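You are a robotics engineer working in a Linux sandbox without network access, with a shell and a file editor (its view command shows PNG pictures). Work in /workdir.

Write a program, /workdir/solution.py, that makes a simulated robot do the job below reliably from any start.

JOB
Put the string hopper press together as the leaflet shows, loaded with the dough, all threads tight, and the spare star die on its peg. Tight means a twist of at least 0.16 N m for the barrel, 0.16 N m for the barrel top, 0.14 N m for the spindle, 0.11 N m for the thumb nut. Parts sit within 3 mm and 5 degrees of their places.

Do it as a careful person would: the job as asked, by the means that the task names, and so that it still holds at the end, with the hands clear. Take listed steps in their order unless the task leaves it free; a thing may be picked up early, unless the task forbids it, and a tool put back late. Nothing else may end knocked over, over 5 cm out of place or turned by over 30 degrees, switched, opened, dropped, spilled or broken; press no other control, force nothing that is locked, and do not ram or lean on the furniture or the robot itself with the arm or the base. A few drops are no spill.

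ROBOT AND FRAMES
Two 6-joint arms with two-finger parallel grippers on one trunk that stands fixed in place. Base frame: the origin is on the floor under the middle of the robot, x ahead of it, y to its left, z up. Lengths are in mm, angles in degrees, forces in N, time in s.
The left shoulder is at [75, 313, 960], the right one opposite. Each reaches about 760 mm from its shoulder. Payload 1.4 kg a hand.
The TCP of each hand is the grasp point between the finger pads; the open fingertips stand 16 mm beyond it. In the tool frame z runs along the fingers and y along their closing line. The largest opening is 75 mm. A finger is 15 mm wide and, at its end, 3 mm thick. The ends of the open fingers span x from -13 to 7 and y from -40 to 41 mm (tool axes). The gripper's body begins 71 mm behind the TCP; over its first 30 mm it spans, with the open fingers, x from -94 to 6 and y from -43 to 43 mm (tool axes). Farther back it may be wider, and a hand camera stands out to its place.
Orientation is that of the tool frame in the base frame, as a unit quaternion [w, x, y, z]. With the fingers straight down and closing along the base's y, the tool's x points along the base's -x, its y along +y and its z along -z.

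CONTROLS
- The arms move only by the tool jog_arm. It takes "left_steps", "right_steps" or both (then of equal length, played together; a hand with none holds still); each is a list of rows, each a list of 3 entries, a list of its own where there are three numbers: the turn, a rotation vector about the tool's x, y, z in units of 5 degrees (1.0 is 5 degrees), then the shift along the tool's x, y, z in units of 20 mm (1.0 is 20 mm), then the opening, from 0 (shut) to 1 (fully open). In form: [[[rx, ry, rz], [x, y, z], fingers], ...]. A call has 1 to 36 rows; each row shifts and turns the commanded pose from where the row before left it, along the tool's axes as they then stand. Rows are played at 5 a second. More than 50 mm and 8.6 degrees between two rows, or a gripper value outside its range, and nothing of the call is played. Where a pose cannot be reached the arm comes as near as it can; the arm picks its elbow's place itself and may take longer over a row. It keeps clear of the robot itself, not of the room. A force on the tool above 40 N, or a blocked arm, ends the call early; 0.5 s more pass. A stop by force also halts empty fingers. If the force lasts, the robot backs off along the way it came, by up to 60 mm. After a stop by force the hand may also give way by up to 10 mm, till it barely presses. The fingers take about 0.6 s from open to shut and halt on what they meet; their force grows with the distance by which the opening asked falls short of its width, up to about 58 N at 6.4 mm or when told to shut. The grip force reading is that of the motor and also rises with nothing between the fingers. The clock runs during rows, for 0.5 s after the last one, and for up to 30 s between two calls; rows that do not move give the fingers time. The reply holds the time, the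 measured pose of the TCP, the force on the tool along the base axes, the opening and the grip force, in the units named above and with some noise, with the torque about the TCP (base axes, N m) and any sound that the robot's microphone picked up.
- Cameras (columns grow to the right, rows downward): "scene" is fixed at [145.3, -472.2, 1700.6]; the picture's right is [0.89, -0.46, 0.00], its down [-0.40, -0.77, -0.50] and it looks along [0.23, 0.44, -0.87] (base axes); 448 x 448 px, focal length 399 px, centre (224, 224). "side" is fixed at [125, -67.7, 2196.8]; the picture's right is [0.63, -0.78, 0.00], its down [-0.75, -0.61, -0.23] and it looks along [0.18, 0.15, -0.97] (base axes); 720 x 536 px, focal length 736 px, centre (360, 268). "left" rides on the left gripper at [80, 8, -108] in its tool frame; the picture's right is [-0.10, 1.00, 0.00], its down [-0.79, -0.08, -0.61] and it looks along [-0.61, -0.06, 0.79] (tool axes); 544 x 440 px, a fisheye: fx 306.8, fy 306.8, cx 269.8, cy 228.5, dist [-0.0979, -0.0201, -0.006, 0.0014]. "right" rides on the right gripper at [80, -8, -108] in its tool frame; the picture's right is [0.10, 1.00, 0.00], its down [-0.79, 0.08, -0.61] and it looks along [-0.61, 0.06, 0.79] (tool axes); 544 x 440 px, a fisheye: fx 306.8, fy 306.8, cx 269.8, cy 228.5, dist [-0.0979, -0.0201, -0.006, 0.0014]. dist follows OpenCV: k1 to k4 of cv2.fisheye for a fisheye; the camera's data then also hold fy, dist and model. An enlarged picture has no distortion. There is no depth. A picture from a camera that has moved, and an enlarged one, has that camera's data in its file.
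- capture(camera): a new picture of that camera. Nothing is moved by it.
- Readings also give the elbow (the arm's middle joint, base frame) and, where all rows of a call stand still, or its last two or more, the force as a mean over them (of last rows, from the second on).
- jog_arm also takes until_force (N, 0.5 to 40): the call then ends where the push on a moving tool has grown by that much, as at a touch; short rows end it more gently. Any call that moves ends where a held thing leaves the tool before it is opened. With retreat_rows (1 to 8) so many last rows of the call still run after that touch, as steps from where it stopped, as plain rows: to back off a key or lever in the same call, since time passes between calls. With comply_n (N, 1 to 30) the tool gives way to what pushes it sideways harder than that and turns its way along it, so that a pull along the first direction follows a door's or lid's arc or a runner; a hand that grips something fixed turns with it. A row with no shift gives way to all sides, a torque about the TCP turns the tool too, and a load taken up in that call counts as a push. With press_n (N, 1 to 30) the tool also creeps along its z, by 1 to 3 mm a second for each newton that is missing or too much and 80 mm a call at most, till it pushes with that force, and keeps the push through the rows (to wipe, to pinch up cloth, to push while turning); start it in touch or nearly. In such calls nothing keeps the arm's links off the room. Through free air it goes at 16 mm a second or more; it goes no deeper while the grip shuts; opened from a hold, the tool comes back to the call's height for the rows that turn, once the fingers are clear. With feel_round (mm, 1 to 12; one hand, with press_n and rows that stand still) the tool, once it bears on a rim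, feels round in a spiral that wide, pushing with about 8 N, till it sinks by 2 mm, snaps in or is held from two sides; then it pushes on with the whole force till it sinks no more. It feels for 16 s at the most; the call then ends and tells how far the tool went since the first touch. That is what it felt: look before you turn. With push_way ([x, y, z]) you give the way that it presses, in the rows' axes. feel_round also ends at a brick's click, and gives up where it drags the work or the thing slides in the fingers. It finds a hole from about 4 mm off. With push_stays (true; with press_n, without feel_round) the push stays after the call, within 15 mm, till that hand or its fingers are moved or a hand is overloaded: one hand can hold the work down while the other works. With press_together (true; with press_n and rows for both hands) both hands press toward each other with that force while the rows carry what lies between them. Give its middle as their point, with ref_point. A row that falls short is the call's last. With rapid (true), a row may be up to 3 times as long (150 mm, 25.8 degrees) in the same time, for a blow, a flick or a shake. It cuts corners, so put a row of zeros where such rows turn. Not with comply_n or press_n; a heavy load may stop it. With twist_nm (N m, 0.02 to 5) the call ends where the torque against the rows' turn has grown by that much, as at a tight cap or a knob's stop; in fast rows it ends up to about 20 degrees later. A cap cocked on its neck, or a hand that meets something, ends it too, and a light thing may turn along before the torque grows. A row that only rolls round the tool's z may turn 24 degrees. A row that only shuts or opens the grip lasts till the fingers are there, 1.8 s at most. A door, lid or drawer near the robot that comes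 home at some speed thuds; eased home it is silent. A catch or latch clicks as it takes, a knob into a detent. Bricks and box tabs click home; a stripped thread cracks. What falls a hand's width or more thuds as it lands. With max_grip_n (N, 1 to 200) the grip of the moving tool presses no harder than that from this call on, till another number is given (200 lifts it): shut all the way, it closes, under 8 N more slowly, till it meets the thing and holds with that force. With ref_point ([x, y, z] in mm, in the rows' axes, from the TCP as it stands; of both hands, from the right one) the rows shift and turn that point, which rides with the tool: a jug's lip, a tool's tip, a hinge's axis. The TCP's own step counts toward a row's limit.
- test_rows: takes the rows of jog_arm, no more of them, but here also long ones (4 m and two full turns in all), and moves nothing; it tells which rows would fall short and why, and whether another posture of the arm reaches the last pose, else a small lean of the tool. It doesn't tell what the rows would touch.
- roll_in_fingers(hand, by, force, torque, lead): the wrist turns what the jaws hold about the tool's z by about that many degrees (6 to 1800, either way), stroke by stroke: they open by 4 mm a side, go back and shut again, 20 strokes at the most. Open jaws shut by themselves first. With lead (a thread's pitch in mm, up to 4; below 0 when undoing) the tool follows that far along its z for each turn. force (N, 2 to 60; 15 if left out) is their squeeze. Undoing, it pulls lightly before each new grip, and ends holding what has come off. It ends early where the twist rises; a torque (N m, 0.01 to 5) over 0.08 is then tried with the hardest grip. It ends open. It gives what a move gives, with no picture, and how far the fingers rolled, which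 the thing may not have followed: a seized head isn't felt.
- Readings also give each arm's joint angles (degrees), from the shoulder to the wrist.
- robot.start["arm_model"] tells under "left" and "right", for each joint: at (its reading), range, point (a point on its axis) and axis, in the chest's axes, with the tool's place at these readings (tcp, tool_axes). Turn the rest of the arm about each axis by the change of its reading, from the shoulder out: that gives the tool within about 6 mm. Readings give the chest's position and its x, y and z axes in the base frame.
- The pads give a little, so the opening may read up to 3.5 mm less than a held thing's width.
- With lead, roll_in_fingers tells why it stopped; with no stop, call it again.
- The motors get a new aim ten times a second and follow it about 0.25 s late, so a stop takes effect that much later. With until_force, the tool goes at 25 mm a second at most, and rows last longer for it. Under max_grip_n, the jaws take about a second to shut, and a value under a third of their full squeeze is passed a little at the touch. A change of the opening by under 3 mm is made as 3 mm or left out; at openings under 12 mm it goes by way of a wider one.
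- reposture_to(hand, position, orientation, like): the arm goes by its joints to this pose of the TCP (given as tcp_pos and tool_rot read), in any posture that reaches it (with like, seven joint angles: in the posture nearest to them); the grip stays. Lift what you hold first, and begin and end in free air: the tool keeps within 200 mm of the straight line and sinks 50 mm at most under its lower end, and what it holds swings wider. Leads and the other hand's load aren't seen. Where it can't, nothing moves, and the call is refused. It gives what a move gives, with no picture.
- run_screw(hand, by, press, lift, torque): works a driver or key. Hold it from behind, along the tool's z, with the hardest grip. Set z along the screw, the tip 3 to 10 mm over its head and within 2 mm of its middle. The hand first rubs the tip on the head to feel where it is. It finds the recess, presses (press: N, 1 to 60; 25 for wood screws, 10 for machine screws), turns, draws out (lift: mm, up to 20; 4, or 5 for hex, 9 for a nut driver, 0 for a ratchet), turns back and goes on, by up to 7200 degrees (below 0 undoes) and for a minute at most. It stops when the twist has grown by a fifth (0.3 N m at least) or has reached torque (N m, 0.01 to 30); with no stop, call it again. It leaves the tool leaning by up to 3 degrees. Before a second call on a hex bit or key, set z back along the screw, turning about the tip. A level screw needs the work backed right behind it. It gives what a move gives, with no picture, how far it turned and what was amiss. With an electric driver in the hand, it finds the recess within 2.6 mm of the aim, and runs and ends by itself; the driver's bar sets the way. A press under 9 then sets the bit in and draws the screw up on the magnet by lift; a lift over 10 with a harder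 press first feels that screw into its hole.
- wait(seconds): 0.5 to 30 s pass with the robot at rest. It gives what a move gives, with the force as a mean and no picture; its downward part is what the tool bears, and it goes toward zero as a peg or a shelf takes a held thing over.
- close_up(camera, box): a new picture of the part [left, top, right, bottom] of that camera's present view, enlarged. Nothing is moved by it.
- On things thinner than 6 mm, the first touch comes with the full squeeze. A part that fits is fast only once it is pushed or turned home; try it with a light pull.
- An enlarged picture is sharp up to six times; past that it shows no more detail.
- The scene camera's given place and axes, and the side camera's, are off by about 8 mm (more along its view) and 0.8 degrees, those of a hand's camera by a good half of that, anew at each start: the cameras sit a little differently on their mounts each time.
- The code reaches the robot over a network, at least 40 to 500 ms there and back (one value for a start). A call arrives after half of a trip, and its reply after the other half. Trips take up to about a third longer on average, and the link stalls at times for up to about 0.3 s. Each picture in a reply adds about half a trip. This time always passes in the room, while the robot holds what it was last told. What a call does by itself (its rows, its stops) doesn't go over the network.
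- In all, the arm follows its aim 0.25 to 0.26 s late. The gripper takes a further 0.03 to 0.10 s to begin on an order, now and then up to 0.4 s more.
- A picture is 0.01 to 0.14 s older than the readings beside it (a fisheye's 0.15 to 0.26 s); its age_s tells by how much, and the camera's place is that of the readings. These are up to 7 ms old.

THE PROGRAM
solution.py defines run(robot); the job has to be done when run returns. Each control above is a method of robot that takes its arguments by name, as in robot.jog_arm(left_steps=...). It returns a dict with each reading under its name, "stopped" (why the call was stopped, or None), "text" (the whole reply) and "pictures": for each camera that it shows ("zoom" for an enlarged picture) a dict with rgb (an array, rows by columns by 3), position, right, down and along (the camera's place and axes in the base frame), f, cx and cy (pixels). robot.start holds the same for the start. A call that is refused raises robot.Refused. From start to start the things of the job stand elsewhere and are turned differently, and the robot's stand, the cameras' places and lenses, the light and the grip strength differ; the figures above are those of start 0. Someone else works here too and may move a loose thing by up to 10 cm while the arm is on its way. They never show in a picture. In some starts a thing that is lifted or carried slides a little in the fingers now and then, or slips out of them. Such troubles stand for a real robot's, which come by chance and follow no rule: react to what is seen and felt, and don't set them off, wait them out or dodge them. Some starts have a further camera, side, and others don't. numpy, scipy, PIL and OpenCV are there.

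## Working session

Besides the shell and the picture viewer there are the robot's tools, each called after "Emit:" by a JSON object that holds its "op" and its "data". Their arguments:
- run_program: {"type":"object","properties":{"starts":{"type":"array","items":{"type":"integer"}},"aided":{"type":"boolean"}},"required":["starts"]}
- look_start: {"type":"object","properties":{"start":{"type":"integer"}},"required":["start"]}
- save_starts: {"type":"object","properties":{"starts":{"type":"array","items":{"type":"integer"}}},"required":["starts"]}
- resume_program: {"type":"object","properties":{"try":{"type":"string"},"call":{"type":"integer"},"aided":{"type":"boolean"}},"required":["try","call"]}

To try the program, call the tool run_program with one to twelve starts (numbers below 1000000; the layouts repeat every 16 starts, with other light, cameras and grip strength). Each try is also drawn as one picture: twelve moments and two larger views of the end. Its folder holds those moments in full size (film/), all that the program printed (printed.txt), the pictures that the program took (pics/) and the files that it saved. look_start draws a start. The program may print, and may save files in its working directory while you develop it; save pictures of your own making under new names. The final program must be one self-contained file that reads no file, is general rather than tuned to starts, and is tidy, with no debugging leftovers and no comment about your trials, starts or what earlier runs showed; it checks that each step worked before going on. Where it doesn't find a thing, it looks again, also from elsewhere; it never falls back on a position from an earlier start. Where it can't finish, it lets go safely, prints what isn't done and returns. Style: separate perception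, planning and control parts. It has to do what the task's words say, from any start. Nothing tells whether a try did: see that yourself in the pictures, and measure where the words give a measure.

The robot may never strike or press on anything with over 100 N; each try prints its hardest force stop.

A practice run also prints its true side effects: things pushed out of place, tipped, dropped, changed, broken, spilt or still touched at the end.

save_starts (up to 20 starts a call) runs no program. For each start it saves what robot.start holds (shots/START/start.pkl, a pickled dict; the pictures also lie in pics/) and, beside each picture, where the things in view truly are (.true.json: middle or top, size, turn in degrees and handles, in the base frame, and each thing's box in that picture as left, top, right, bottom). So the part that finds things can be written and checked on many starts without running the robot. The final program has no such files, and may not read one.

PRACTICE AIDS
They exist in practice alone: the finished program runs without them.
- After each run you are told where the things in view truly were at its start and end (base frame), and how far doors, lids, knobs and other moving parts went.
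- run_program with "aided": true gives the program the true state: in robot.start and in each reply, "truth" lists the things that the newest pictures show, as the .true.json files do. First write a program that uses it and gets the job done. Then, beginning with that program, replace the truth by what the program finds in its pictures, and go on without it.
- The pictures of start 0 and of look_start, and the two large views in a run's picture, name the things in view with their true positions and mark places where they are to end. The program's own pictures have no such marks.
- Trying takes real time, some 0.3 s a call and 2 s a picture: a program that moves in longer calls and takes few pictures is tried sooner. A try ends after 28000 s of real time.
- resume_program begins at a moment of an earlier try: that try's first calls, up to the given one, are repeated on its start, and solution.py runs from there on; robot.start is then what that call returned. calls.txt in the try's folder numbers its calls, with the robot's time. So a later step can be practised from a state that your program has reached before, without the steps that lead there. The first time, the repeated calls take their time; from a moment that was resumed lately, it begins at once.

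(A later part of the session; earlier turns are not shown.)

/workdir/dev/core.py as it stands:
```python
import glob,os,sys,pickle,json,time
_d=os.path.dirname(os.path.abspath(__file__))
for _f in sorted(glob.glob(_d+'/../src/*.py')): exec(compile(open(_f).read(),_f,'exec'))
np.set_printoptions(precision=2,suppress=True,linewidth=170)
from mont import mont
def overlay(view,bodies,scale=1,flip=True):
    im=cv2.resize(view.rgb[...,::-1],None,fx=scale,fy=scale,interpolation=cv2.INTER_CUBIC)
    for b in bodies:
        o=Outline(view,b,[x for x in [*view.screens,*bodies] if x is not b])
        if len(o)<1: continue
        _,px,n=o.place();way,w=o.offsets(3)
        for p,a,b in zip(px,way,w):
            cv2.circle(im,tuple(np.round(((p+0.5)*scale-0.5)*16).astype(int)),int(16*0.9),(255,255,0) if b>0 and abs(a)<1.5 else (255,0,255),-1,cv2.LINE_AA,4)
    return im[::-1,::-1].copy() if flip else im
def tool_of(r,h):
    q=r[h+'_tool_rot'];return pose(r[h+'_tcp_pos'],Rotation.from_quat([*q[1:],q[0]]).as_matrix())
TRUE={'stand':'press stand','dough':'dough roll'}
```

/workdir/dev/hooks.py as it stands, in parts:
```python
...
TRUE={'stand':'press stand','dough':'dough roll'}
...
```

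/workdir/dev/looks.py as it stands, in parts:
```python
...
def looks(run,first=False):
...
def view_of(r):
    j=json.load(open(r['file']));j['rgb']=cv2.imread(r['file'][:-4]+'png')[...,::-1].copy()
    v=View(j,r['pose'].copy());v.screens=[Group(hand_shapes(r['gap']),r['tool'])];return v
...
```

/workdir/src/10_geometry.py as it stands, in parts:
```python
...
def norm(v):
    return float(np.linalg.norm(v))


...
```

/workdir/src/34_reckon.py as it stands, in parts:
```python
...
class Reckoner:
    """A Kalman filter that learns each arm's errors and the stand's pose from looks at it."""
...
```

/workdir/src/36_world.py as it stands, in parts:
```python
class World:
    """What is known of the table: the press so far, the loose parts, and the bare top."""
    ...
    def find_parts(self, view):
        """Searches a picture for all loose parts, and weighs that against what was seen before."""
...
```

```bash
cd /workdir/dev; cat > t7.py <<'EOF'
from looks import *
for run in sys.argv[1:]:
    R=looks(run);st=None
    w=World(Reckoner({}))
    for n,r in R.items():
        if r['f']>320 or n==0 or 'file' not in r or r['fitted']: continue
        v=view_of(r);w.reckoner.stand=r['stand'];t0=time.time()
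        w.find_parts(v)
        T=lambda k:r['truth'].get(TRUE.get(k.name,k.name))
        print(n,r['side'][0],len(w.sightings),*['%s %.2f(%d)'%(k.name.split()[-1][:4],w.trust[k],norm(f[:2,3]-T(k)['centre'][:2]) if T(k) else -1) for k,f in w.loose.items()],'%.0fs'%(time.time()-t0))
EOF
python3 t7.py 038_start10 038_start11
```

```text
5 l 8 barr 0.81(8) pist 0.59(2) top 0.76(6) hand 0.72(4) nut 0.62(6) 1s
16 l 13 die 0.33(520) barr 0.58(2) pist 0.66(1) top 0.70(2) spin 0.37(153) hand 0.72(4) nut 0.62(6) 1s
18 l 22 spin 0.37(153) die 0.94(1) die 0.81(1) barr 0.58(2) doug 0.78(0) pist 0.66(1) top 0.76(1) hand 0.72(4) nut 0.62(6) 1s
22 r 36 die 0.66(1) doug 0.78(0) pist 0.66(1) top 0.53(1) hand 0.72(4) nut 0.62(6) die 0.56(1) barr 0.53(27) spin 0.44(125) 2s
33 r 37 doug 0.78(0) nut 0.62(6) die 0.70(21) die 0.44(20) barr 0.74(16) pist 0.66(1) top 0.54(19) spin 0.53(15) hand 0.75(15) 1s
35 r 36 doug 0.78(0) die 0.70(21) die 0.44(20) barr 0.81(16) pist 0.91(15) top 0.54(19) spin 0.47(15) hand 0.69(14) nut 0.78(13) 1s
37 r 33 doug 0.78(0) die 0.70(21) die 0.44(20) barr 0.80(17) pist 0.91(15) top 0.54(19) spin 0.45(8) hand 0.77(14) nut 0.69(13) 1s
39 r 34 doug 0.78(0) die 0.70(21) die 0.44(20) barr 0.74(14) pist 0.72(14) top 0.54(19) spin 0.60(13) hand 0.78(13) nut 0.69(13) 1s
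41 r 36 doug 0.78(0) die 0.70(21) die 0.49(25) barr 0.74(14) pist 0.88(20) top 0.54(19) spin 0.42(13) hand 0.73(19) nut 0.77(18) 2s
95 l 39 spin 0.42(13) die 0.94(5) die 0.79(6) barr 0.74(14) doug 0.80(6) pist 0.88(20) top 0.80(9) hand 0.73(19) nut 0.77(18) 2s
5 l 24 die 0.45(190) die 0.66(12) barr 0.33(10) doug 0.77(19) pist 0.64(5) top 0.81(13) spin 0.33(12) hand 0.71(6) nut 0.63(8) 2s
17 l 30 die 0.45(190) doug 0.77(19) spin 0.23(12) hand 0.49(6) die 0.66(12) barr 0.55(15) pist 0.45(5) top 0.84(6) nut 0.73(9) 2s
19 l 40 doug 0.77(19) hand 0.49(6) die 0.87(5) die 0.79(6) barr 0.69(8) pist 0.62(8) top 0.73(6) spin 0.27(230) nut 0.73(9) 1s
21 l 42 hand 0.49(6) pist 0.62(8) nut 0.73(9) die 0.92(4) die 0.81(4) barr 0.69(8) doug 0.75(3) top 0.80(4) spin 0.41(840) 1s
25 r 45 pist 0.62(8) nut 0.73(9) die 0.92(4) die 0.81(4) doug 0.75(3) spin 0.41(840) barr 0.77(16) top 0.80(4) hand 0.57(15) 1s
38 r 53 nut 0.73(9) die 0.92(4) die 0.81(4) doug 0.75(3) spin 0.41(840) top 0.80(4) hand 0.57(15) barr 0.81(14) pist 0.90(12) 2s
40 r 50 die 0.92(4) die 0.81(4) doug 0.75(3) top 0.80(4) barr 0.81(16) pist 0.86(14) spin 0.51(14) hand 0.76(14) nut 0.73(9) 1s
44 l 52 die 0.92(4) die 0.81(4) doug 0.75(3) barr 0.81(16) pist 0.60(14) top 0.56(4) spin 0.51(14) hand 0.78(6) nut 0.66(6) 2s
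```

Emit:
{"op": "run_program", "data": {"starts": [10,11], "aided": true}}

```text
start 10: the program ran to its end; ended at 624 s after 389 calls; force stops 0; side effects: press dough broken; picture: runs/039_start10/film.png
truly, at the start (base frame, mm): press stand middle [582.0, -41.0, 761.0], turned -111.0 degrees; brass die middle [415.0, 155.0, 735.0], turned -90.0 degrees; star die middle [415.0, 260.0, 735.0], turned -90.0 degrees; dough roll middle [555.0, 287.0, 751.0], turned -38.0 degrees; piston middle [400.0, -246.0, 736.0], turned -88.0 degrees; cross handle middle [477.0, -293.0, 731.0], turned -88.0 degrees; barrel middle [555.0, -240.0, 765.0], turned -88.0 degrees; barrel top middle [590.0, 141.0, 742.0], turned 56.0 degrees; spindle middle [559.0, -345.0, 769.0], turned -88.0 degrees; thumb nut middle [404.0, -351.0, 736.0], turned -88.0 degrees; parts tray middle [477.0, -303.0, 733.0], turned -88.0 degrees; yellow t-shirt middle [532.0, 550.0, 742.0], its own corners (two of the hem, then the upper outer ends) [[481.0, 526.0, 723.0], [536.0, 556.0, 722.0], [565.0, 488.0, 721.0], [488.0, 665.0, 721.0]], the middle of its top edge [577.0, 585.0, 722.0], 22% lying open; parts tray middle [480.0, 215.0, 727.0], turned -90.0 degrees
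truly, at the end (base frame, mm): press stand middle [420.0, -42.0, 761.0], turned -145.0 degrees; brass die middle [400.0, -57.0, 800.0], turned -116.0 degrees; star die middle [471.0, -5.0, 741.0], turned -91.0 degrees; dough roll middle [399.0, -57.0, 829.0], turned -81.0 degrees; piston middle [435.0, -304.0, 736.0], turned -91.0 degrees; cross handle middle [477.0, -293.0, 731.0], turned -88.0 degrees; barrel middle [399.0, -57.0, 831.0], turned -11.0 degrees; barrel top middle [590.0, 141.0, 742.0], turned 56.0 degrees; spindle middle [559.0, -345.0, 769.0], turned -88.0 degrees; thumb nut middle [404.0, -351.0, 736.0], turned -88.0 degrees; parts tray middle [477.0, -303.0, 733.0], turned -88.0 degrees; yellow t-shirt middle [532.0, 550.0, 742.0], its own corners (two of the hem, then the upper outer ends) [[481.0, 526.0, 723.0], [536.0, 556.0, 722.0], [565.0, 488.0, 721.0], [488.0, 665.0, 721.0]], the middle of its top edge [577.0, 585.0, 722.0], 22% lying open; parts tray middle [480.0, 215.0, 727.0], turned -90.0 degrees
Trying the dough again: the dough is not in its seat.
Trying the dough again: the dough is not where it was.
Trying the dough again: the dough is not where it was.
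Trying the dough again: the dough cannot be reached.
Trying the dough again: the dough cannot be reached.
Stopped: the dough cannot be reached. Not done: dough, piston, barrel top, spindle, cross handle, thumb nut
calls 389 real 581s

start 11: the program ran to its end; ended at 1232 s after 629 calls; force stops 0; side effects: none; picture: runs/039_start11/film.png
truly, at the start (base frame, mm): press stand middle [514.0, 171.0, 761.0], turned 19.0 degrees; brass die middle [415.0, 355.0, 735.0], turned -90.0 degrees; star die middle [415.0, 460.0, 735.0], turned -90.0 degrees; dough roll middle [536.0, 488.0, 751.0], turned 91.0 degrees; piston middle [410.0, -51.0, 736.0], turned -89.0 degrees; cross handle middle [487.0, -99.0, 731.0], turned -89.0 degrees; barrel middle [565.0, -47.0, 765.0], turned -89.0 degrees; barrel top middle [530.0, 384.0, 742.0], turned -80.0 degrees; spindle middle [568.0, -152.0, 769.0], turned -89.0 degrees; thumb nut middle [413.0, -156.0, 736.0], turned -89.0 degrees; parts tray middle [480.0, 415.0, 727.0], turned -90.0 degrees; parts tray middle [487.0, -109.0, 733.0], turned -89.0 degrees
truly, at the end (base frame, mm): press stand middle [415.0, 127.0, 761.0], turned 22.0 degrees; brass die middle [438.0, 137.0, 800.0], turned -124.0 degrees; star die middle [355.0, 103.0, 741.0], turned -103.0 degrees; dough roll middle [440.0, 136.0, 829.0], turned 51.0 degrees; piston middle [437.0, 137.0, 868.0], turned -68.0 degrees; cross handle middle [438.0, 137.0, 961.0], turned -28.0 degrees; barrel middle [438.0, 137.0, 831.0], turned -18.0 degrees; barrel top middle [438.0, 137.0, 880.0], turned -54.0 degrees; spindle middle [438.0, 137.0, 927.0], turned -31.0 degrees; thumb nut middle [438.0, 137.0, 974.0], turned 7.0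 degrees; parts tray middle [480.0, 415.0, 727.0], turned -90.0 degrees; parts tray middle [487.0, -109.0, 733.0], turned -89.0 degrees
Trying the cross handle again: the cross handle is not where it was.
The press is together, and the star die is on its peg.
calls 629 real 1400s
```

```bash
cd /workdir/runs/039_start10; grep -n "WATCH\|TROUBLE\|CLAIMS\|TEXT" dev.log | cut -c1-210 | head -70
```

```text
17:[18] CLAIMS star die 0.88(6) brass die 0.79(6) barrel 0.47(13) dough 0.82(9) piston 0.47(10) barrel top 0.79(9) spindle 0.21(300) cross handle 0.42(13) thumb nut 0.25(592)
33:[35] CLAIMS star die 0.88(6) brass die 0.79(6) dough 0.82(9) barrel top 0.79(9) barrel 0.73(21) piston 0.86(19) spindle 0.60(20) cross handle 0.65(19) thumb nut 0.85(18)
35:[36] WATCH prepare None  None 
48:[48] TEXT jog_arm stopped in row 3 (right hand): the held thing left the tool; the commanded pose is now the measured one ['stopped in row 3 (right hand): the held thing left the tool; the commanded pose is 
74:[65] TEXT jog_arm stopped in row 3 (right hand): the held thing left the tool; the commanded pose is now the measured one ['stopped in row 3 (right hand): the held thing left the tool; the commanded pose is 
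90:[71] WATCH draw_stand_near None  None 
107:[86] WATCH take star die  off [-62. 266.] z 28 yaw 55 tilt 1 stand [400. -56.] -145 
112:[88] WATCH bring star die  off [-7.  2.] z 42 yaw 54 tilt 0 stand [400. -56.] -145 
129:[102] WATCH put_in star die  off [-2.  0.] z 21 yaw 54 tilt 2 stand [400. -56.] -145 
132:[104] WATCH place star die est z 19.8 off [-1.  0.] z 20 yaw 54 tilt 0 stand [400. -56.] -145 
136:[105] WATCH confirm star die est z 19.8 off [-1.  0.] z 20 yaw 54 tilt 0 stand [400. -56.] -145 
137:[105] WATCH fit star die est z 19.8 off [-1.  0.] z 20 yaw 54 tilt 0 stand [400. -56.] -145 
162:[128] WATCH take brass die  off [ 10. 212.] z 26 yaw 55 tilt 1 stand [400. -56.] -145 
168:[130] WATCH bring brass die  off [-2. -3.] z 100 yaw 30 tilt 0 stand [400. -56.] -145 
191:[150] WATCH put_in brass die  off [-1. -1.] z 82 yaw 29 tilt 1 stand [400. -56.] -145 
194:[152] WATCH place brass die est z 79.0 off [-1. -1.] z 79 yaw 29 tilt 0 stand [400. -56.] -145 
198:[153] WATCH confirm brass die est z 79.0 off [-1. -1.] z 79 yaw 29 tilt 0 stand [400. -56.] -145 
199:[153] WATCH fit brass die est z 79.0 off [-1. -1.] z 79 yaw 29 tilt 0 stand [400. -56.] -145 
212:[164] WATCH take barrel  off [ 154. -184.] z 17 yaw 57 tilt 0 stand [400. -56.] -145 
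217:[166] WATCH bring barrel  off [-1. -4.] z 93 yaw 147 tilt 1 stand [400. -56.] -145 
260:[202] WATCH put_in barrel  off [ 0. -1.] z 76 yaw 148 tilt 0 stand [400. -56.] -145 
263:[204] WATCH start_thread barrel  off [-1. -1.] z 75 yaw -2 tilt 0 stand [400. -56.] -145 75.16666666666667
266:[206] WATCH place barrel est z 75.2 off [-1. -1.] z 75 yaw -2 tilt 0 stand [400. -56.] -145 
271:[208] WATCH see_thread barrel est z 75.2 off [-1. -1.] z 75 yaw -2 tilt 0 stand [400. -56.] -145 
291:[226] WATCH see_thread barrel est z 71.6 off [-1. -1.] z 72 yaw 76 tilt 0 stand [400. -56.] -145 
327:[261] WATCH tighten barrel est z 70.2 off [-1. -1.] z 70 yaw 134 tilt 0 stand [400. -56.] -145 True
332:[264] WATCH confirm barrel est z 70.0 off [-1. -1.] z 70 yaw 134 tilt 0 stand [400. -56.] -145 
334:[265] WATCH screw_home barrel est z 70.0 off [-1. -1.] z 70 yaw 134 tilt 0 stand [400. -56.] -145 
335:[265] WATCH fit barrel est z 70.0 off [-1. -1.] z 70 yaw 134 tilt 0 stand [400. -56.] -145 
359:[288] TEXT jog_arm stopped in row 3 (left hand): the held thing left the tool; the commanded pose is now the measured one ['stopped in row 3 (left hand): the held thing left the tool; the commanded pose is 
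363:[290] WATCH take dough  off [154. 343.] z 17 yaw 110 tilt 1 stand [400. -56.] -145 
369:[292] WATCH bring dough  off [-3.  1.] z 159 yaw 64 tilt 1 stand [400. -56.] -145 
390:[306] WATCH put_in dough  off [-1. -1.] z 110 yaw 64 tilt 0 stand [400. -56.] -145 
393:[308] WATCH place dough est z 82.0 off [-1. -1.] z 82 yaw 64 tilt 0 stand [400. -56.] -145 
397:[309] TROUBLE confirm dough the dough is not in its seat ([399.0, -57.0, 829.0], [802.0, 856.0], -81.0, 0)
401:[312] WATCH step_back None  None 
403:[314] CLAIMS piston 0.86(19) barrel top 0.84(5) spindle 0.60(20) cross handle 0.65(19) thumb nut 0.85(18)
405:[316] CLAIMS piston 0.86(19) barrel top 0.75(5) spindle 0.60(20) cross handle 0.65(19) thumb nut 0.85(18)
407:[318] CLAIMS piston 0.86(19) spindle 0.60(20) thumb nut 0.85(18) dough 0.25(482) barrel top 0.76(4) cross handle 0.65(19)
409:[320] CLAIMS piston 0.86(19) thumb nut 0.85(18) dough 0.25(482) cross handle 0.65(19) barrel top 0.70(6) spindle 0.60(20)
411:[322] CLAIMS dough 0.25(482) cross handle 0.65(19) spindle 0.60(20) piston 0.86(19) barrel top 0.71(6) thumb nut 0.85(18)
414:[325] CLAIMS dough 0.25(482) piston 0.91(12) barrel top 0.71(6) spindle 0.54(13) cross handle 0.67(11) thumb nut 0.85(18)
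416:[327] CLAIMS dough 0.88(195) piston 0.46(231) barrel top 0.71(6) spindle 0.55(10) cross handle 0.76(10) thumb nut 0.68(9)
417:[327] WATCH locate dough  off [-1. -1.] z 82 yaw 64 tilt 0 stand [400. -56.] -145 
420:[329] TROUBLE take dough the dough is not where it was ([399.0, -57.0, 829.0], [802.0, 856.0], -81.0, 0)
424:[332] WATCH step_back None  None 
427:[335] CLAIMS dough 0.25(482) piston 0.91(68) spindle 0.55(10) barrel top 0.74(5) cross handle 0.76(10) thumb nut 0.68(9)
429:[337] CLAIMS dough 0.25(482) piston 0.91(68) barrel top 0.77(5) spindle 0.55(10) cross handle 0.76(10) thumb nut 0.68(9)
431:[339] CLAIMS piston 0.91(68) spindle 0.55(10) thumb nut 0.68(9) dough 0.25(482) barrel top 0.76(4) cross handle 0.76(10)
433:[341] CLAIMS piston 0.91(68) dough 0.25(482) cross handle 0.76(10) barrel top 0.70(6) spindle 0.55(10) thumb nut 0.68(9)
435:[343] CLAIMS piston 0.91(68) dough 0.25(482) cross handle 0.76(10) spindle 0.55(10) barrel top 0.69(7) thumb nut 0.68(9)
438:[346] CLAIMS dough 0.25(482) piston 0.92(12) barrel top 0.69(7) spindle 0.45(12) cross handle 0.64(11) thumb nut 0.81(10)
440:[348] CLAIMS dough 0.25(482) piston 0.88(10) barrel top 0.69(7) spindle 0.59(10) cross handle 0.76(10) thumb nut 0.65(9)
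442:[350] CLAIMS dough 0.25(482) piston 0.82(12) barrel top 0.69(7) spindle 0.58(13) cross handle 0.76(13) thumb nut 0.65(9)
444:[352] CLAIMS dough 0.33(456) piston 0.83(14) barrel top 0.69(7) spindle 0.42(15) cross handle 0.75(14) thumb nut 0.76(12)
446:[354] CLAIMS dough 0.33(456) barrel top 0.69(7) piston 0.76(4) spindle 0.54(5) cross handle 0.75(5) thumb nut 0.76(12)
447:[354] WATCH locate dough  off [-1. -1.] z 82 yaw 64 tilt 0 stand [400. -56.] -145 
450:[356] TROUBLE take dough the dough is not where it was ([399.0, -57.0, 829.0], [802.0, 856.0], -81.0, 0)
454:[359] WATCH step_back None  None 
457:[362] CLAIMS piston 0.76(4) dough 0.30(238) barrel top 0.78(4) spindle 0.54(5) cross handle 0.75(5) thumb nut 0.76(12)
459:[364] CLAIMS dough 0.30(238) piston 0.76(4) barrel top 0.78(5) spindle 0.54(5) cross handle 0.75(5) thumb nut 0.76(12)
461:[366] CLAIMS piston 0.76(4) spindle 0.54(5) thumb nut 0.76(12) dough 0.35(479) barrel top 0.74(4) cross handle 0.75(5)
463:[368] CLAIMS dough 0.35(479) cross handle 0.75(5) piston 0.76(4) barrel top 0.70(5) spindle 0.54(5) thumb nut 0.76(12)
465:[370] CLAIMS dough 0.35(479) cross handle 0.75(5) spindle 0.54(5) piston 0.76(4) barrel top 0.68(7) thumb nut 0.76(12)
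468:[373] CLAIMS dough 0.35(479) piston 0.90(13) barrel top 0.68(7) spindle 0.59(13) cross handle 0.69(12) thumb nut 0.83(11)
470:[375] CLAIMS dough 0.35(479) piston 0.92(10) barrel top 0.68(7) spindle 0.53(10) cross handle 0.77(10) thumb nut 0.73(9)
472:[377] CLAIMS dough 0.35(479) piston 0.87(12) barrel top 0.68(7) spindle 0.44(7) cross handle 0.74(12) thumb nut 0.73(9)
474:[379] CLAIMS dough 0.35(479) spindle 0.38(277) piston 0.76(15) barrel top 0.68(7) cross handle 0.73(14) thumb nut 0.76(13)
476:[381] CLAIMS dough 0.35(479) barrel top 0.68(7) piston 0.70(4) spindle 0.48(4) cross handle 0.76(5) thumb nut 0.76(13)
477:[381] WATCH locate dough  off [-1. -1.] z 82 yaw 64 tilt 0 stand [400. -56.] -145 
```

```bash
cd /workdir/runs/039_start11; grep "WATCH\|TROUBLE\|CLAIMS\|TEXT" dev.log | cut -c1-190 | grep -v "WATCH bring\|WATCH put_in\|WATCH place"
```

```text
[20] CLAIMS star die 0.91(5) brass die 0.82(6) barrel 0.52(11) dough 0.80(4) barrel top 0.76(7) spindle 0.31(788) thumb nut 0.29(367)
[39] CLAIMS star die 0.91(5) brass die 0.82(6) barrel 0.80(3) dough 0.80(4) piston 0.91(4) barrel top 0.76(7) spindle 0.58(3) cross handle 0.73(3) thumb nut 0.70(3)
[40] WATCH prepare None  None 
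[53] TEXT jog_arm stopped in row 3 (left hand): the held thing left the tool; the commanded pose is now the measured one ['stopped in row 3 (left hand): the held thing left the tool; the com
[59] WATCH draw_stand_near None  None 
[65] WATCH take star die  off [ 57. 357.] z 30 yaw -112 tilt 0 stand [437. 136.] 22 
[75] WATCH confirm star die est z 19.8 off [0. 0.] z 20 yaw -125 tilt 0 stand [437. 136.] 22 
[75] WATCH fit star die est z 19.8 off [0. 0.] z 20 yaw -125 tilt 0 stand [437. 136.] 22 
[82] WATCH take brass die  off [-23. 219.] z 30 yaw -114 tilt 0 stand [437. 136.] 22 
[96] WATCH confirm brass die est z 79.0 off [ 1. -0.] z 79 yaw -146 tilt 0 stand [437. 136.] 22 
[96] WATCH fit brass die est z 79.0 off [ 1. -0.] z 79 yaw -146 tilt 0 stand [437. 136.] 22 
[109] WATCH take barrel  off [ 126. -182.] z 13 yaw -111 tilt 1 stand [437. 136.] 22 
[119] WATCH start_thread barrel  off [1. 1.] z 75 yaw 169 tilt 0 stand [437. 136.] 22 75.16666666666667
[123] WATCH see_thread barrel est z 75.2 off [1. 1.] z 75 yaw 169 tilt 0 stand [437. 136.] 22 
[138] WATCH see_thread barrel est z 70.1 off [1. 1.] z 72 yaw -116 tilt 0 stand [437. 136.] 22 
[169] WATCH tighten barrel est z 68.9 off [1. 1.] z 70 yaw -40 tilt 0 stand [437. 136.] 22 True
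[172] WATCH confirm barrel est z 70.0 off [1. 1.] z 70 yaw -40 tilt 0 stand [437. 136.] 22 
[173] WATCH screw_home barrel est z 70.0 off [1. 1.] z 70 yaw -40 tilt 0 stand [437. 136.] 22 
[173] WATCH fit barrel est z 70.0 off [1. 1.] z 70 yaw -40 tilt 0 stand [437. 136.] 22 
[182] WATCH take dough  off [ 99. 351.] z 16 yaw 69 tilt 0 stand [437. 136.] 22 
[204] WATCH confirm dough est z 82.0 off [ 3. -0.] z 82 yaw 29 tilt 0 stand [437. 136.] 22 
[204] WATCH fit dough est z 82.0 off [ 3. -0.] z 82 yaw 29 tilt 0 stand [437. 136.] 22 
[212] WATCH take piston  off [ -29. -187.] z 16 yaw -111 tilt 1 stand [437. 136.] 22 
[225] WATCH confirm piston est z 136.0 off [-0.  1.] z 136 yaw -90 tilt 0 stand [437. 136.] 22 
[225] WATCH fit piston est z 136.0 off [-0.  1.] z 136 yaw -90 tilt 0 stand [437. 136.] 22 
[235] WATCH take barrel top  off [ 92. 247.] z 16 yaw -102 tilt 1 stand [437. 136.] 22 
[252] WATCH start_thread barrel top  off [1. 1.] z 147 yaw 134 tilt 0 stand [437. 136.] 22 147.16666666666666
[256] WATCH see_thread barrel top est z 147.2 off [1. 1.] z 147 yaw 134 tilt 0 stand [437. 136.] 22 
[271] WATCH see_thread barrel top est z 143.6 off [1. 1.] z 144 yaw -149 tilt 0 stand [437. 136.] 22 
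[300] WATCH tighten barrel top est z 142.2 off [1. 1.] z 142 yaw -72 tilt 0 stand [437. 136.] 22 True
[303] WATCH confirm barrel top est z 142.0 off [1. 1.] z 142 yaw -72 tilt 0 stand [437. 136.] 22 
[304] WATCH screw_home barrel top est z 142.0 off [1. 1.] z 142 yaw -72 tilt 0 stand [437. 136.] 22 
[304] WATCH fit barrel top est z 142.0 off [1. 1.] z 142 yaw -72 tilt 0 stand [437. 136.] 22 
[314] WATCH take spindle  off [ 127. -289.] z 33 yaw -111 tilt 1 stand [437. 136.] 22 
[334] WATCH start_thread spindle  off [-0.  1.] z 173 yaw -112 tilt 0 stand [438. 136.] 22 173.46250212790153
[339] WATCH see_thread spindle est z 173.5 off [-0.  1.] z 173 yaw -112 tilt 0 stand [438. 136.] 22 
[358] WATCH see_thread spindle est z 169.6 off [-0.  1.] z 169 yaw 143 tilt 0 stand [438. 136.] 22 
[385] WATCH see_thread spindle est z 164.4 off [-0.  1.] z 164 yaw -114 tilt 0 stand [438. 136.] 22 
[429] WATCH tighten spindle est z 162.4 off [-0.  1.] z 162 yaw -53 tilt 0 stand [438. 136.] 22 True
[432] WATCH confirm spindle est z 162.0 off [-0.  1.] z 162 yaw -53 tilt 0 stand [438. 136.] 22 
[436] WATCH screw_home spindle est z 162.0 off [-0.  1.] z 162 yaw -53 tilt 0 stand [438. 136.] 22 
[436] WATCH fit spindle est z 162.0 off [-0.  1.] z 162 yaw -53 tilt 0 stand [438. 136.] 22 
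[438] TROUBLE take cross handle the cross handle is not where it was ([416.0, -62.0, 731.0], [724.0, 739.0], -90.0, 0)
[441] WATCH step_back None  None 
[444] CLAIMS cross handle 0.73(2) thumb nut 0.63(2)
[444] WATCH locate cross handle  off [ -22. -198.] z 4 yaw -112 tilt 0 stand [438. 136.] 22 
[457] WATCH take cross handle  off [ -24. -197.] z 22 yaw -112 tilt 1 stand [438. 136.] 22 
[479] WATCH confirm cross handle est z 234.0 off [-0.  1.] z 234 yaw -50 tilt 0 stand [438. 136.] 22 
[479] WATCH fit cross handle est z 234.0 off [-0.  1.] z 234 yaw -50 tilt 0 stand [438. 136.] 22 
[498] WATCH take thumb nut  off [ -26. -290.] z 17 yaw -114 tilt 1 stand [438. 136.] 22 
[512] WATCH start_thread thumb nut  off [-0.  1.] z 247 yaw -147 tilt 0 stand [438. 136.] 22 247.66709555591578
[516] WATCH see_thread thumb nut est z 247.7 off [-0.  1.] z 247 yaw -147 tilt 0 stand [438. 136.] 22 
[535] WATCH see_thread thumb nut est z 246.5 off [-0.  1.] z 246 yaw 154 tilt 0 stand [438. 136.] 22 
[557] WATCH see_thread thumb nut est z 244.9 off [-0.  1.] z 245 yaw -44 tilt 0 stand [438. 136.] 22 
[579] WATCH see_thread thumb nut est z 243.4 off [-0.  1.] z 243 yaw 117 tilt 0 stand [438. 136.] 22 
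[600] WATCH see_thread thumb nut est z 242.1 off [-0.  1.] z 242 yaw 23 tilt 0 stand [438. 136.] 22 
[622] WATCH tighten thumb nut est z 242.1 off [-0.  1.] z 242 yaw -15 tilt 0 stand [438. 136.] 22 True
[625] WATCH confirm thumb nut est z 242.0 off [-0.  1.] z 242 yaw -15 tilt 0 stand [438. 136.] 22 
[626] WATCH screw_home thumb nut est z 242.0 off [-0.  1.] z 242 yaw -15 tilt 0 stand [438. 136.] 22 
[626] WATCH fit thumb nut est z 242.0 off [-0.  1.] z 242 yaw -15 tilt 0 stand [438. 136.] 22 
[628] WATCH step_back None  None 
```

```bash
cd /workdir/runs/039_start10; sed -n '36,75p;336,400p' dev.log | cut -c1-230
```

```text
[36] CHECKPOINT cp0036_prepare_ 36 real 52s
[37] r follow<travel t68 tip [573.3 -68.9 819.1] lag [ 0.11 -0.09  0.85 -0.47  0.38 -0.31] mv [ 49.59  66.94 -72.79  -4.36   1.08   0.07] gap 74.9 0.0 f [1.9 1.  0.5] m [0.05, 0.01, -0.05]
[38] fit fix_hand sup 0.92 d [ 1.06  0.6  -0.78 -0.03 -0.04  0.14] sd [0.09 0.06 0.09 0.04 0.04 0.06]
[39] r follow<slide t70 tip [565.6 -71.8 787.4] lag [ 0.06 -0.11 -0.23 -0.34  0.15 -0.47] mv [ 0.04  0.57  6.14 -4.92  0.03 -0.  ] gap 74.9 0.2 f [-1.7 -0.8 -0.4] m [0.02, 0.01, -0.06]
[40] r settle<drag_stand t71 tip [568.9 -70.5 789.3] lag [ 0.01 -0.61  0.19 -0.59 -0.05 -0.07] mv [-0.01 -0.07 -0.19 -0.56  0.05  0.07] gap 74.9 0.0 f [-4.9 -2.1 -2.3] m [0.02, -0.02, 0.02]
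[41] r set_gap<grip t72 tip [569.7 -69.9 789.6] lag [-0.03 -0.61  0.2  -0.39 -0.11 -0.1 ] mv [ 0.04 -0.01 -0.01 -0.2   0.06  0.03] gap 54.0 46.8 f [ 6.   2.6 -0.3] m [0.0, 0.13, 0.05]
[42] r pull<drag_stand t74 tip [551.3 -68.2 787.5] lag [ 2.42  0.5   1.25 13.82 -4.21  1.18] mv [ 0.86 -6.08 12.39 -6.6  -0.18  1.47] gap 54.0 47.1 f [20.6  3.4  0.5] m [-0.02, 0.0, 0.01]
[43] r pull<drag_stand t75 tip [532.3 -71.6 786.8] lag [ 2.51  0.44  1.04 13.38 -4.71  0.14] mv [ 0.84 -4.37  8.31 -3.07  1.13  1.51] gap 53.8 45.8 f [15.3  1.4 -0.1] m [0.29, -0.14, -0.22]
[44] r pull<drag_stand t77 tip [509.3 -73.6 786.4] lag [ 2.55  0.09  1.62 11.   -4.89 -0.26] mv [ 1.01 -3.55  6.43 -1.07  0.34  0.55] gap 52.8 53.2 f [15.6  0.3  0.8] m [0.2, 0.11, -0.31]
[45] r pull<drag_stand t78 tip [496.3 -72.4 786.5] lag [ 2.78  0.07  1.33 10.93 -5.18 -1.28] mv [ 0.85 -3.7   7.01 -4.35  0.48  1.44] gap 53.0 52.8 f [12.2 -1.7 -0.5] m [0.36, 0.01, -0.49]
[46] r pull<drag_stand t79 tip [482. -71. 787.] lag [ 2.85 -0.58  2.52  9.6  -5.9  -1.85] mv [ 1.2  -2.66  4.62 -1.93  0.87  0.78] gap 52.8 53.6 f [17.9  2.5 -0.5] m [0.32, 0.04, -0.41]
[47] r pull<drag_stand t80 tip [454.7 -66.9 786.8] lag [ 2.2  -0.27  1.92  8.28 -5.2   0.3 ] mv [ 1.94 -3.74  6.68 -2.09 -0.81 -1.71] gap 51.8 48.0 f [11.9  0.7 -0.9] m [0.29, -0.02, -0.08]
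[48] TEXT jog_arm stopped in row 3 (right hand): the held thing left the tool; the commanded pose is now the measured one ['stopped in row 3 (right hand): the held thing left the tool; the commanded pose is now the measured one']
[48] r pull<drag_stand t82 tip [386.  -62.2 773.3] lag [-0.27 -1.24  0.57  0.69 -1.02  0.35] mv [ 3.38 -1.85  6.27  4.24 -3.52  2.15] gap 44.6 0.1 f [-2.  -1.2 -0.5] m [-0.02, -0.02, 0.01]
[49] r send<pull t82 tip [385.9 -62.1 773.4] lag [-0.02  0.02 -0.   -0.01 -0.   -0.02] mv [ 0.02 -0.02  0.    0.01  0.    0.02] gap 44.6 0.1 f [1.4 0.8 0.2] m [-0.02, 0.0, -0.01]
[50] r relax<drag_stand t83 tip [385.9 -62.1 773.4] lag [0. 0. 0. 0. 0. 0.] mv [0. 0. 0. 0. 0. 0.] gap 44.6 0.0 f [ 1.   1.6 -0.3] m [0.0, -0.01, 0.0]
[51] r set_gap<drag_stand t85 tip [385.7 -61.9 773.4] lag [-0.04 -0.01 -0.01  0.02  0.    0.07] mv [ 0.04  0.01  0.01 -0.02 -0.   -0.07] gap 74.6 0.1 f [-0.1 -0.6 -0. ] m [0.02, 0.01, -0.04]
[52] r follow<slide t87 tip [381.5 -66.2 811.9] lag [-0.01 -1.12 -0.25  0.18 -0.01 -0.15] mv [-0.08 -4.91 -1.34  6.62 -0.    0.06] gap 74.6 0.1 f [ 1.7  1.2 -2.6] m [0.0, -0.04, -0.03]
[53] fit fix_hand sup 0.03 d [ 1.46  8.56  0.1   0.02 -0.02 -0.32] sd [0.78 0.51 0.94 0.25 0.24 0.4 ]
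[53] fit fix_hand sup 0.03 d [-0.39  5.51  0.36  0.09 -0.04 -0.05] sd [0.72 0.48 0.87 0.22 0.25 0.37]
[53] fit fix_hand sup 0.09 d [27.57 -4.16  0.09 -0.01 -0.03 -0.59] sd [0.48 0.34 0.48 0.24 0.23 0.34]
[53] fit fix_hand sup 0.06 d [10.74 -7.69 -0.01  0.02 -0.01 -2.52] sd [0.59 0.43 0.75 0.23 0.24 0.35]
[53] fit fix_hand sup 0.05 d [13.02 -5.23  0.06  0.02 -0.03 -1.95] sd [0.53 0.41 0.68 0.24 0.22 0.76]
[53] fit fix_hand sup 0.09 d [17.39 -2.93  0.59  0.06 -0.15  0.39] sd [0.52 0.42 0.64 0.23 0.22 0.36]
[53] fit fix_hand sup 0.08 d [19.95 -3.47  0.33  0.04 -0.03  0.72] sd [0.53 0.35 0.59 0.25 0.25 0.57]
[54] fit fix_hand sup 0.11 d [ 5.81 21.87  0.04 -0.01 -0.   -0.73] sd [0.96 0.92 1.07 0.22 0.29 0.71]
[54] fit fix_hand sup 0.93 d [0.24 0.03 0.12 0.08 0.24 0.03] sd [0.37 0.23 0.36 0.15 0.17 0.24]
[54] fit fix_hand sup 0.93 d [ 98.66   5.57   0.1    0.06   0.23 -21.52] sd [0.37 0.23 0.36 0.15 0.18 0.24]
[55] r follow<travel t93 tip [467.7 -61.7 819. ] lag [-0.03  0.86  0.   -0.45  0.32 -0.4 ] mv [ -4.41  15.66 -29.    12.52   1.18  -5.98] gap 74.6 0.0 f [-3.7 -1.3  1.5] m [0.0, 0.09, -0.09]
[56] fit fix_hand sup 0.93 d [ 1.06 -3.07  0.15  0.24 -0.07 -0.34] sd [0.08 0.06 0.09 0.04 0.04 0.06]
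[57] r follow<slide t95 tip [468.6 -58.2 796.2] lag [-0.22  1.1  -0.21  0.07  0.44 -0.14] mv [-0.32  0.79  3.98 -5.42  0.25  0.1 ] gap 74.6 0.0 f [1.7 1.7 2.1] m [-0.01, 0.04, -0.02]
[58] r settle<drag_stand t96 tip [469.7 -57.7 791.5] lag [-0.01  0.7  -0.43 -0.52  0.48  0.11] mv [ 0.01  0.72 -0.21 -0.37  0.07 -0.11] gap 74.6 0.0 f [-6.2 -3.3  0.4] m [-0.02, 0.1, 0.03]
[59] r set_gap<grip t97 tip [469.7 -57.6 791.6] lag [-0.11  0.65 -0.31 -0.63  0.22 -0.07] mv [ 0.1   0.05 -0.12  0.12  0.26  0.18] gap 53.8 49.0 f [-5.1 -3.4  0.2] m [0.13, -0.03, 0.03]
[60] r pull<drag_stand t98 tip [456.2 -56.2 789.5] lag [ 2.61 -0.37  3.37 11.98 -5.21  1.15] mv [ 0.98 -2.47  4.79 -2.56 -0.53  2.03] gap 54.0 49.7 f [ 9.4 -2.7 -0.7] m [0.27, -0.18, -0.09]
[61] r pull<drag_stand t100 tip [440.9 -57.6 788.6] lag [ 2.7  -0.26  2.81 12.7  -5.35  0.56] mv [ 1.1  -3.2   6.11 -3.02  0.78  1.12] gap 54.0 49.4 f [15.3  0.9 -0.2] m [0.18, -0.21, -0.25]
[62] r pull<drag_stand t101 tip [418.4 -60.5 788.1] lag [ 2.41 -0.58  2.96 11.04 -5.72  0.81] mv [ 1.56 -2.31  4.35  0.02  0.67  0.34] gap 53.0 44.8 f [14.6  1.6  1.2] m [0.3, -0.11, -0.11]
[63] r pull<drag_stand t102 tip [404.  -60.8 787.8] lag [ 2.6  -0.21  1.87 11.32 -5.8   0.1 ] mv [ 0.93 -2.99  5.44 -2.98  0.11  1.87] gap 53.0 44.5 f [13.7  1.  -0.7] m [0.41, -0.07, -0.31]
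[64] r pull<drag_stand t103 tip [388.6 -59.8 788. ] lag [ 2.5  -0.49  2.   10.23 -6.29 -0.62] mv [ 1.47 -1.86  3.26 -0.79  0.6   1.56] gap 52.8 44.0 f [13.3  0.7  0.1] m [0.18, -0.07, -0.31]
[65] TEXT jog_arm stopped in row 3 (right hand): the held thing left the tool; the commanded pose is now the measured one ['stopped in row 3 (right hand): the held thing left the tool; the commanded pose is now the measured one']
[65] r pull<drag_stand t105 tip [313.8 -63.6 791.7] lag [-0.03 -0.32  0.62  0.3  -0.91  0.43] mv [ 3.89 -2.45  4.97  7.65 -5.48 -0.28] gap 44.6 0.0 f [ 1.3  0.5 -0.6] m [0.03, -0.11, 0.08]
[265] CHECKPOINT cp0265_fit_barrel 265 real 420s
[266] r follow<travel t427 tip [ 307.3 -414.9  945.2] lag [ 0.03 -0.72  0.78 -0.12  0.02 -0.09] mv [-61.05 -32.19  22.02   8.67  -4.91 -25.13] gap 67.7 0.0 f [ 4.9 -1.6  2.2] m [0.0, -0.05, -0.03]
[267] l follow<travel t430 tip [549.8 293.8 787.7] lag [-0.06  0.57 -1.28 -0.06 -0.15 -0.06] mv [ 24.79  52.53 -41.11 -16.58  -0.98  -0.48] gap 62.9 0.0 f [-10.8   0.4   0.3] m [0.02, 0.02, 0.06]
[268] fit fix_part sup 0.82 d [ -0.62 -10.03  -3.52   0.32  -0.31  -0.  ] sd [0.12 0.06 0.17 0.1  0.22 0.01]
[269] l settle<take t431 tip [551.3 286.3 787.7] lag [-0.02 -0.05  0.04 -0.39 -0.32 -0.09] mv [ 0.02  0.05 -0.04 -0.34 -2.3   0.09] gap 62.9 0.0 f [ 1.  -0.2  0.6] m [0.07, 0.06, 0.0]
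[270] l follow<slide t433 tip [548.7 284.9 756.9] lag [ 0.09  0.63 -0.06 -0.14  0.72  0.69] mv [ 1.04  2.48  2.64 -4.69  2.33  0.85] gap 62.9 0.1 f [-0.4  0.6  2. ] m [0.0, 0.05, -0.06]
[271] l settle<take t434 tip [550.2 285.8 756.8] lag [-0.02 -0.84 -0.04 -0.31  0.4  -0.09] mv [ 0.02  0.    0.04 -0.39  0.36  0.09] gap 62.9 0.0 f [-0.3  0.3 -0.6] m [-0.08, -0.04, -0.01]
[272] l settle<take t435 tip [550.3 286.  756.9] lag [ 0.01 -0.91 -0.22  0.19  0.47 -0.06] mv [-0.02 -0.1   0.18 -0.19 -0.   -0.02] gap 62.9 0.0 f [ 4.3  0.9 -1.7] m [-0.04, -0.01, 0.01]
[273] l settle<take t436 tip [550.4 285.6 756.8] lag [-0.04 -1.18 -0.18  0.18 -0.01 -0.11] mv [ 0.05  0.04 -0.04  0.01  0.01  0.04] gap 62.9 0.0 f [ 4.1 -1.4 -1.2] m [-0.04, 0.03, -0.01]
[274] l settle<take t437 tip [550.5 286.6 757.1] lag [-0.05 -1.3  -0.12  0.11  0.18 -0.07] mv [ 0.01 -0.01 -0.06  0.07  0.34 -0.03] gap 62.9 0.0 f [ 2.7  0.6 -1.8] m [-0.08, -0.04, -0.02]
[275] l settle<take t438 tip [550.6 286.5 757.2] lag [-0.07 -1.44 -0.06  0.07 -0.   -0.09] mv [ 0.01  0.02 -0.05  0.04  0.    0.01] gap 62.9 0.1 f [ 2.9 -0.6 -1.8] m [-0.01, -0.02, 0.02]
[276] l settle<take t439 tip [550.2 286.3 757.2] lag [-0.05 -1.58 -0.02 -0.06  0.12 -0.09] mv [-0.02  0.02 -0.04  0.14 -0.12  0.  ] gap 62.9 0.1 f [-4.4  1.2 -1.1] m [0.01, -0.11, -0.04]
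[277] l settle<take t440 tip [550.6 286.3 758.1] lag [-0.06 -1.5  -0.12  0.06  0.14  0.13] mv [ 0.01 -0.2   0.1  -0.12 -0.03 -0.22] gap 62.9 0.1 f [11.6  0.1 -1.6] m [0.01, 0.03, 0.06]
[278] fit fix_part sup 0.86 d [ 1.64  1.03  2.05  0.24 -0.47  0.  ] sd [0.09 0.04 0.09 0.07 0.17 0.01]
[279] l settle<take t441 tip [551.9 287.  756.9] lag [ 0.01 -0.88 -0.46  0.31  0.4  -0.07] mv [-0.01 -0.06  0.46 -0.86  0.24  0.07] gap 62.9 0.1 f [ 1.   0.  -0.2] m [-0.05, 0.01, 0.0]
[280] l settle<take t442 tip [552.  286.4 757.4] lag [-0.02 -1.34 -0.15  0.16  0.12 -0.  ] mv [ 0.03  0.09 -0.31  0.33 -0.12 -0.06] gap 62.9 0.1 f [ 2.4 -0.5 -1.7] m [-0.04, -0.01, 0.05]
[281] l settle<take t443 tip [552.4 286.8 757.3] lag [-0.06 -1.22 -0.41  0.36  0.34 -0.12] mv [ 0.04 -0.12  0.26 -0.36  0.26  0.12] gap 62.9 0.1 f [ 6.6 -0.4 -0.6] m [-0.05, 0.04, -0.03]
[282] l settle<take t444 tip [552.9 287.4 757.9] lag [ 0.02 -1.56 -0.16  0.36  0.48 -0.15] mv [-0.09  0.06 -0.26  0.2  -0.01  0.03] gap 62.9 0.1 f [ 6.6 -1.1 -1.7] m [0.0, 0.0, -0.02]
[283] l settle<take t445 tip [552.7 286.4 758.1] lag [-0.06 -1.52 -0.23  0.62  0.12 -0.02] mv [ 0.09 -0.06  0.07 -0.01 -0.12 -0.13] gap 62.9 0.0 f [ 5.4 -0.3 -2.5] m [0.0, -0.07, 0.01]
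[284] l settle<take t446 tip [549.9 287.  758. ] lag [-0.04 -1.75 -0.1  -0.08  0.46 -0.1 ] mv [-0.03  0.04 -0.12  0.78  0.11  0.08] gap 62.9 0.1 f [-0.5  1.4 -1.9] m [-0.02, -0.06, 0.01]
[285] l settle<take t447 tip [551.3 286.7 758.6] lag [-0.03 -1.53 -0.51 -0.05  0.12  0.01] mv [-0.   -0.31  0.4  -0.68 -0.12 -0.11] gap 62.9 0.2 f [ 0.9 -0.3 -2.3] m [-0.04, 0.01, -0.05]
[286] l settle<take t448 tip [552.6 287.2 758. ] lag [-0.02 -1.02 -0.39  0.25  0.38  0.03] mv [-0.01  0.14 -0.11 -0.25  0.11 -0.03] gap 62.9 0.1 f [-2.5  0.8 -0.4] m [-0.06, -0.06, 0.0]
[287] fit fix_part sup 0.87 d [-2.37  0.71 -2.05  0.34 -0.27 -0.  ] sd [0.09 0.04 0.09 0.07 0.19 0.01]
[288] TEXT jog_arm stopped in row 3 (left hand): the held thing left the tool; the commanded pose is now the measured one ['stopped in row 3 (left hand): the held thing left the tool; the commanded pose is now the measured one']
[288] l set_gap<grip t452 tip [551.7 288.  758. ] lag [ 0.03 -0.91 -0.59  0.22  0.29  0.1 ] mv [-0.05 -0.11  0.2   0.03  0.1  -0.06] gap 34.6 0.7 f [ 1.1  0.2 -0.5] m [-0.06, 0.0, -0.03]
[289] l send<set_gap t453 tip [551.7 288.2 758.1] lag [ 0.02  0.01  0.   -0.01  0.01  0.02] mv [-0.02 -0.01 -0.    0.01 -0.01 -0.02] gap 34.8 1.4 f [1.5 0.1 0.2] m [-0.05, 0.01, 0.02]
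[290] l follow<slide t454 tip [550.3 288.  772.2] lag [-0.04 -1.1  -0.73  0.64 -0.01 -0.04] mv [ 0.02 -1.27 -1.08  2.69  0.    0.02] gap 34.8 2.2 f [-0.2  0.3 -4.3] m [0.0, -0.07, -0.04]
[290] WATCH take dough  off [154. 343.] z 17 yaw 110 tilt 1 stand [400. -56.] -145 
[290] CHECKPOINT cp0290_take_dough 290 real 440s
[291] l follow<travel t460 tip [392.1 -57.3 914.1] lag [ 0.01 -1.58  0.56 -0.47  0.1  -0.02] mv [ 44.91  -4.55 -25.46  29.93  -0.81  -0.95] gap 34.8 2.5 f [ 9.1 -9.2  1.9] m [0.04, 0.07, 0.01]
[292] fit fit_hold sup 0.59 d [ 0.2  -0.17 -0.92 -0.77 -1.21  0.43] sd [0.13 0.19 0.32 0.22 0.2  1.18]
[292] fit fit_hold sup 0.74 d [ 0.44  0.99  0.37 -1.2  -2.18 11.96] sd [0.13 0.13 0.22 0.2  0.2  1.3 ]
[292] fit fix_hand sup 0.88 d [ 0.89 -0.61 -0.39  0.02 -0.01 -0.01] sd [0.09 0.11 0.21 0.05 0.05 0.08]
[292] WATCH bring dough  off [-3.  1.] z 159 yaw 64 tilt 1 stand [400. -56.] -145 
[293] l follow<slide t462 tip [393.9 -58.7 911.4] lag [-0.29  0.84 -0.91  0.38 -0.68 -0.34] mv [-0.28  4.97 -8.18  5.   -0.53 -0.02] gap 34.8 2.4 f [-8.4  7.5 -4. ] m [-0.01, -0.08, 0.02]
[294] l settle<line_up t463 tip [395.  -60.4 912. ] lag [-0.06  0.38 -0.58  0.26 -0.    0.09] mv [ 0.06 -0.38  0.59 -0.82  0.   -0.09] gap 34.8 2.8 f [ 2.9 -3.9  0. ] m [0.06, -0.01, 0.01]
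[295] l settle<line_up t464 tip [395.  -60.4 911.9] lag [-0.06  0.39 -0.63  0.54 -0.    0.09] mv [-0.   -0.01  0.05 -0.03 -0.   -0.  ] gap 34.8 2.6 f [ 2.2 -2.4  1.7] m [0.05, 0.04, 0.01]
[296] l settle<line_up t465 tip [394.  -59.  914.2] lag [-0.01  0.21  0.21 -0.37  0.03  0.09] mv [-0.05  0.19 -0.84  1.03 -0.03  0.  ] gap 34.8 2.4 f [-5.   4.9 -2.8] m [-0.07, -0.02, 0.0]
[297] l settle<line_up t466 tip [394.8 -59.8 914.3] lag [-0.03  0.11  0.43 -0.39 -0.06  0.08] mv [ 0.02  0.1  -0.22 -0.09  0.09  0.01] gap 34.8 1.4 f [ 2.  -2.7  1.2] m [0.04, 0.01, 0.0]
[298] fit fit_hold sup 0.71 d [-0.09 -0.14 -2.29  0.06  0.24 -0.22] sd [0.11 0.11 0.22 0.19 0.15 0.75]
[298] fit fit_hold sup 0.71 d [-0.09 -0.1  -2.81  0.77  0.66  0.56] sd [0.11 0.1  0.19 0.18 0.15 0.79]
[298] fit fix_hand sup 0.90 d [ 1.35  0.83 -0.24  0.01 -0.12  0.1 ] sd [0.1  0.11 0.19 0.04 0.04 0.08]
[299] l settle<line_up t467 tip [393.2 -59.3 910.7] lag [-0.08  0.2   0.23 -0.43  0.26 -0.03] mv [ 0.08  0.56 -0.23  0.41  0.33  0.04] gap 34.8 2.4 f [-9.4 10.3 -5.9] m [-0.1, 0.02, -0.01]
[300] l settle<line_up t468 tip [394.1 -59.5 910.6] lag [-0.03 -0.43 -0.2  -0.06  0.48 -0.09] mv [-0.05 -0.31  0.42 -0.48  0.03  0.05] gap 34.8 1.9 f [ 3.9 -4.8  0.7] m [-0.05, 0.09, 0.02]
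[301] l settle<line_up t469 tip [393.9 -59.8 910.8] lag [-0.02 -0.95  0.2  -0.27  0.17  0.01] mv [-0.01  0.19 -0.39  0.27 -0.16 -0.1 ] gap 34.8 2.0 f [ 2.7 -3.8 -0.8] m [-0.01, 0.04, -0.02]
[302] l settle<line_up t470 tip [394.2 -59.7 911.4] lag [-0.04  0.36 -0.67  0.48  0.28 -0.12] mv [ 0.04 -0.36  0.67 -0.48  0.21  0.12] gap 34.8 1.3 f [ 4.3 -3.4  1.7] m [0.01, 0.08, 0.0]
[303] fit fit_hold sup 0.72 d [-0.06 -0.18 -3.07  0.11  0.32 -0.54] sd [0.1  0.1  0.21 0.16 0.13 0.68]
[303] fit fit_hold sup 0.73 d [ 0.04 -0.24 -3.53  0.58  0.52 -0.34] sd [0.1  0.09 0.19 0.17 0.14 0.69]
[303] fit fix_hand sup 0.90 d [-0.62 -0.92 -0.42 -0.19  0.    0.04] sd [0.1  0.11 0.18 0.04 0.04 0.08]
[304] l sink<enter t473 tip [393.9 -57.6 899.5] lag [ 0.04  1.12 -1.24  0.7   0.07  0.1 ] mv [-0.04  0.83  1.24 -0.72 -0.07 -0.1 ] gap 34.8 0.9 f [-5.4  5.2 -2.6] m [-0.01, -0.05, 0.01]
[305] fit fit_hold sup 0.68 d [ 0.19 -0.46 -3.87  0.18  0.38 -0.81] sd [0.14 0.13 0.16 0.17 0.15 0.72]
[305] fit fit_hold sup 0.68 d [-0.41  0.18 -3.93  0.75  0.94 -4.92] sd [0.18 0.19 0.12 0.22 0.25 1.37]
[305] fit fix_hand sup 0.87 d [ 0.28  0.19  0.11  0.03  0.04 -0.  ] sd [0.09 0.1  0.15 0.03 0.04 0.07]
[306] l follow<slide t476 tip [394.4 -57.8 868.9] lag [-0.18 -1.48  1.32 -0.95 -0.6  -0.16] mv [ -0.1   -3.86  13.86 -11.38  -0.31   0.11] gap 34.8 1.1 f [ 7.8 -9.2  0.6] m [0.05, -0.03, 0.03]
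[306] WATCH put_in dough  off [-1. -1.] z 110 yaw 64 tilt 0 stand [400. -56.] -145 
[307] l set_gap<place t478 tip [396.6 -58.6 874.3] lag [-0.11 -0.87  0.73 -0.43 -0.77 -0.18] mv [-0.07 -0.88  0.44 -0.59  0.17  0.02] gap 51.6 0.0 f [ 6.1 -7.   1.6] m [0.05, -0.02, -0.01]
[308] l follow<slide t479 tip [391.1 -53.4 900.3] lag [-0.06 -0.92 -0.78  0.65 -0.03 -0.06] mv [ 0.02 -1.63 -3.03  4.91  0.02  0.02] gap 51.6 0.1 f [ 0.3 -0.8 -2.4] m [-0.05, -0.05, -0.02]
[308] WATCH place dough est z 82.0 off [-1. -1.] z 82 yaw 64 tilt 0 stand [400. -56.] -145 
[308] CHECKPOINT cp0308_place_dough 308 real 465s
[309] fit fix_hand sup 0.87 d [-0.2   0.51 -0.17  0.21  0.13  0.06] sd [0.06 0.07 0.14 0.03 0.03 0.06]
[309] fit find_in_seat sup 0.37 d [ 0.    0.32 -0.96 -0.67 -0.04  0.  ] sd [1.16 1.13 1.81 1.57 1.37 0.01]
[309] TROUBLE confirm dough the dough is not in its seat ([399.0, -57.0, 829.0], [802.0, 856.0], -81.0, 0)
[310] l relax<step_back t480 tip [391.  -53.2 899.7] lag [ 0.02  0.04 -0.25  0.21  0.    0.02] mv [-0.02 -0.04  0.25 -0.21 -0.   -0.02] gap 51.6 0.0 f [-2.4  2.2 -2.3] m [-0.06, -0.04, 0.03]
[311] l set_gap<step_back t482 tip [390.8 -53.5 899.8] lag [-0.02  0.   -0.16  0.16 -0.01 -0.02] mv [ 0.04  0.03 -0.08  0.05  0.01  0.04] gap 61.7 0.2 f [-1.9  1.9 -1. ] m [0.01, -0.03, -0.05]
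[312] l follow<slide t484 tip [386.6 -49.2 926.5] lag [ 0.   -1.28  0.13  0.22  0.1   0.09] mv [-0.05 -0.34 -5.52  6.08 -0.11 -0.14] gap 61.7 0.0 f [-0.1  0.2 -2.5] m [0.0, 0.01, 0.02]
```

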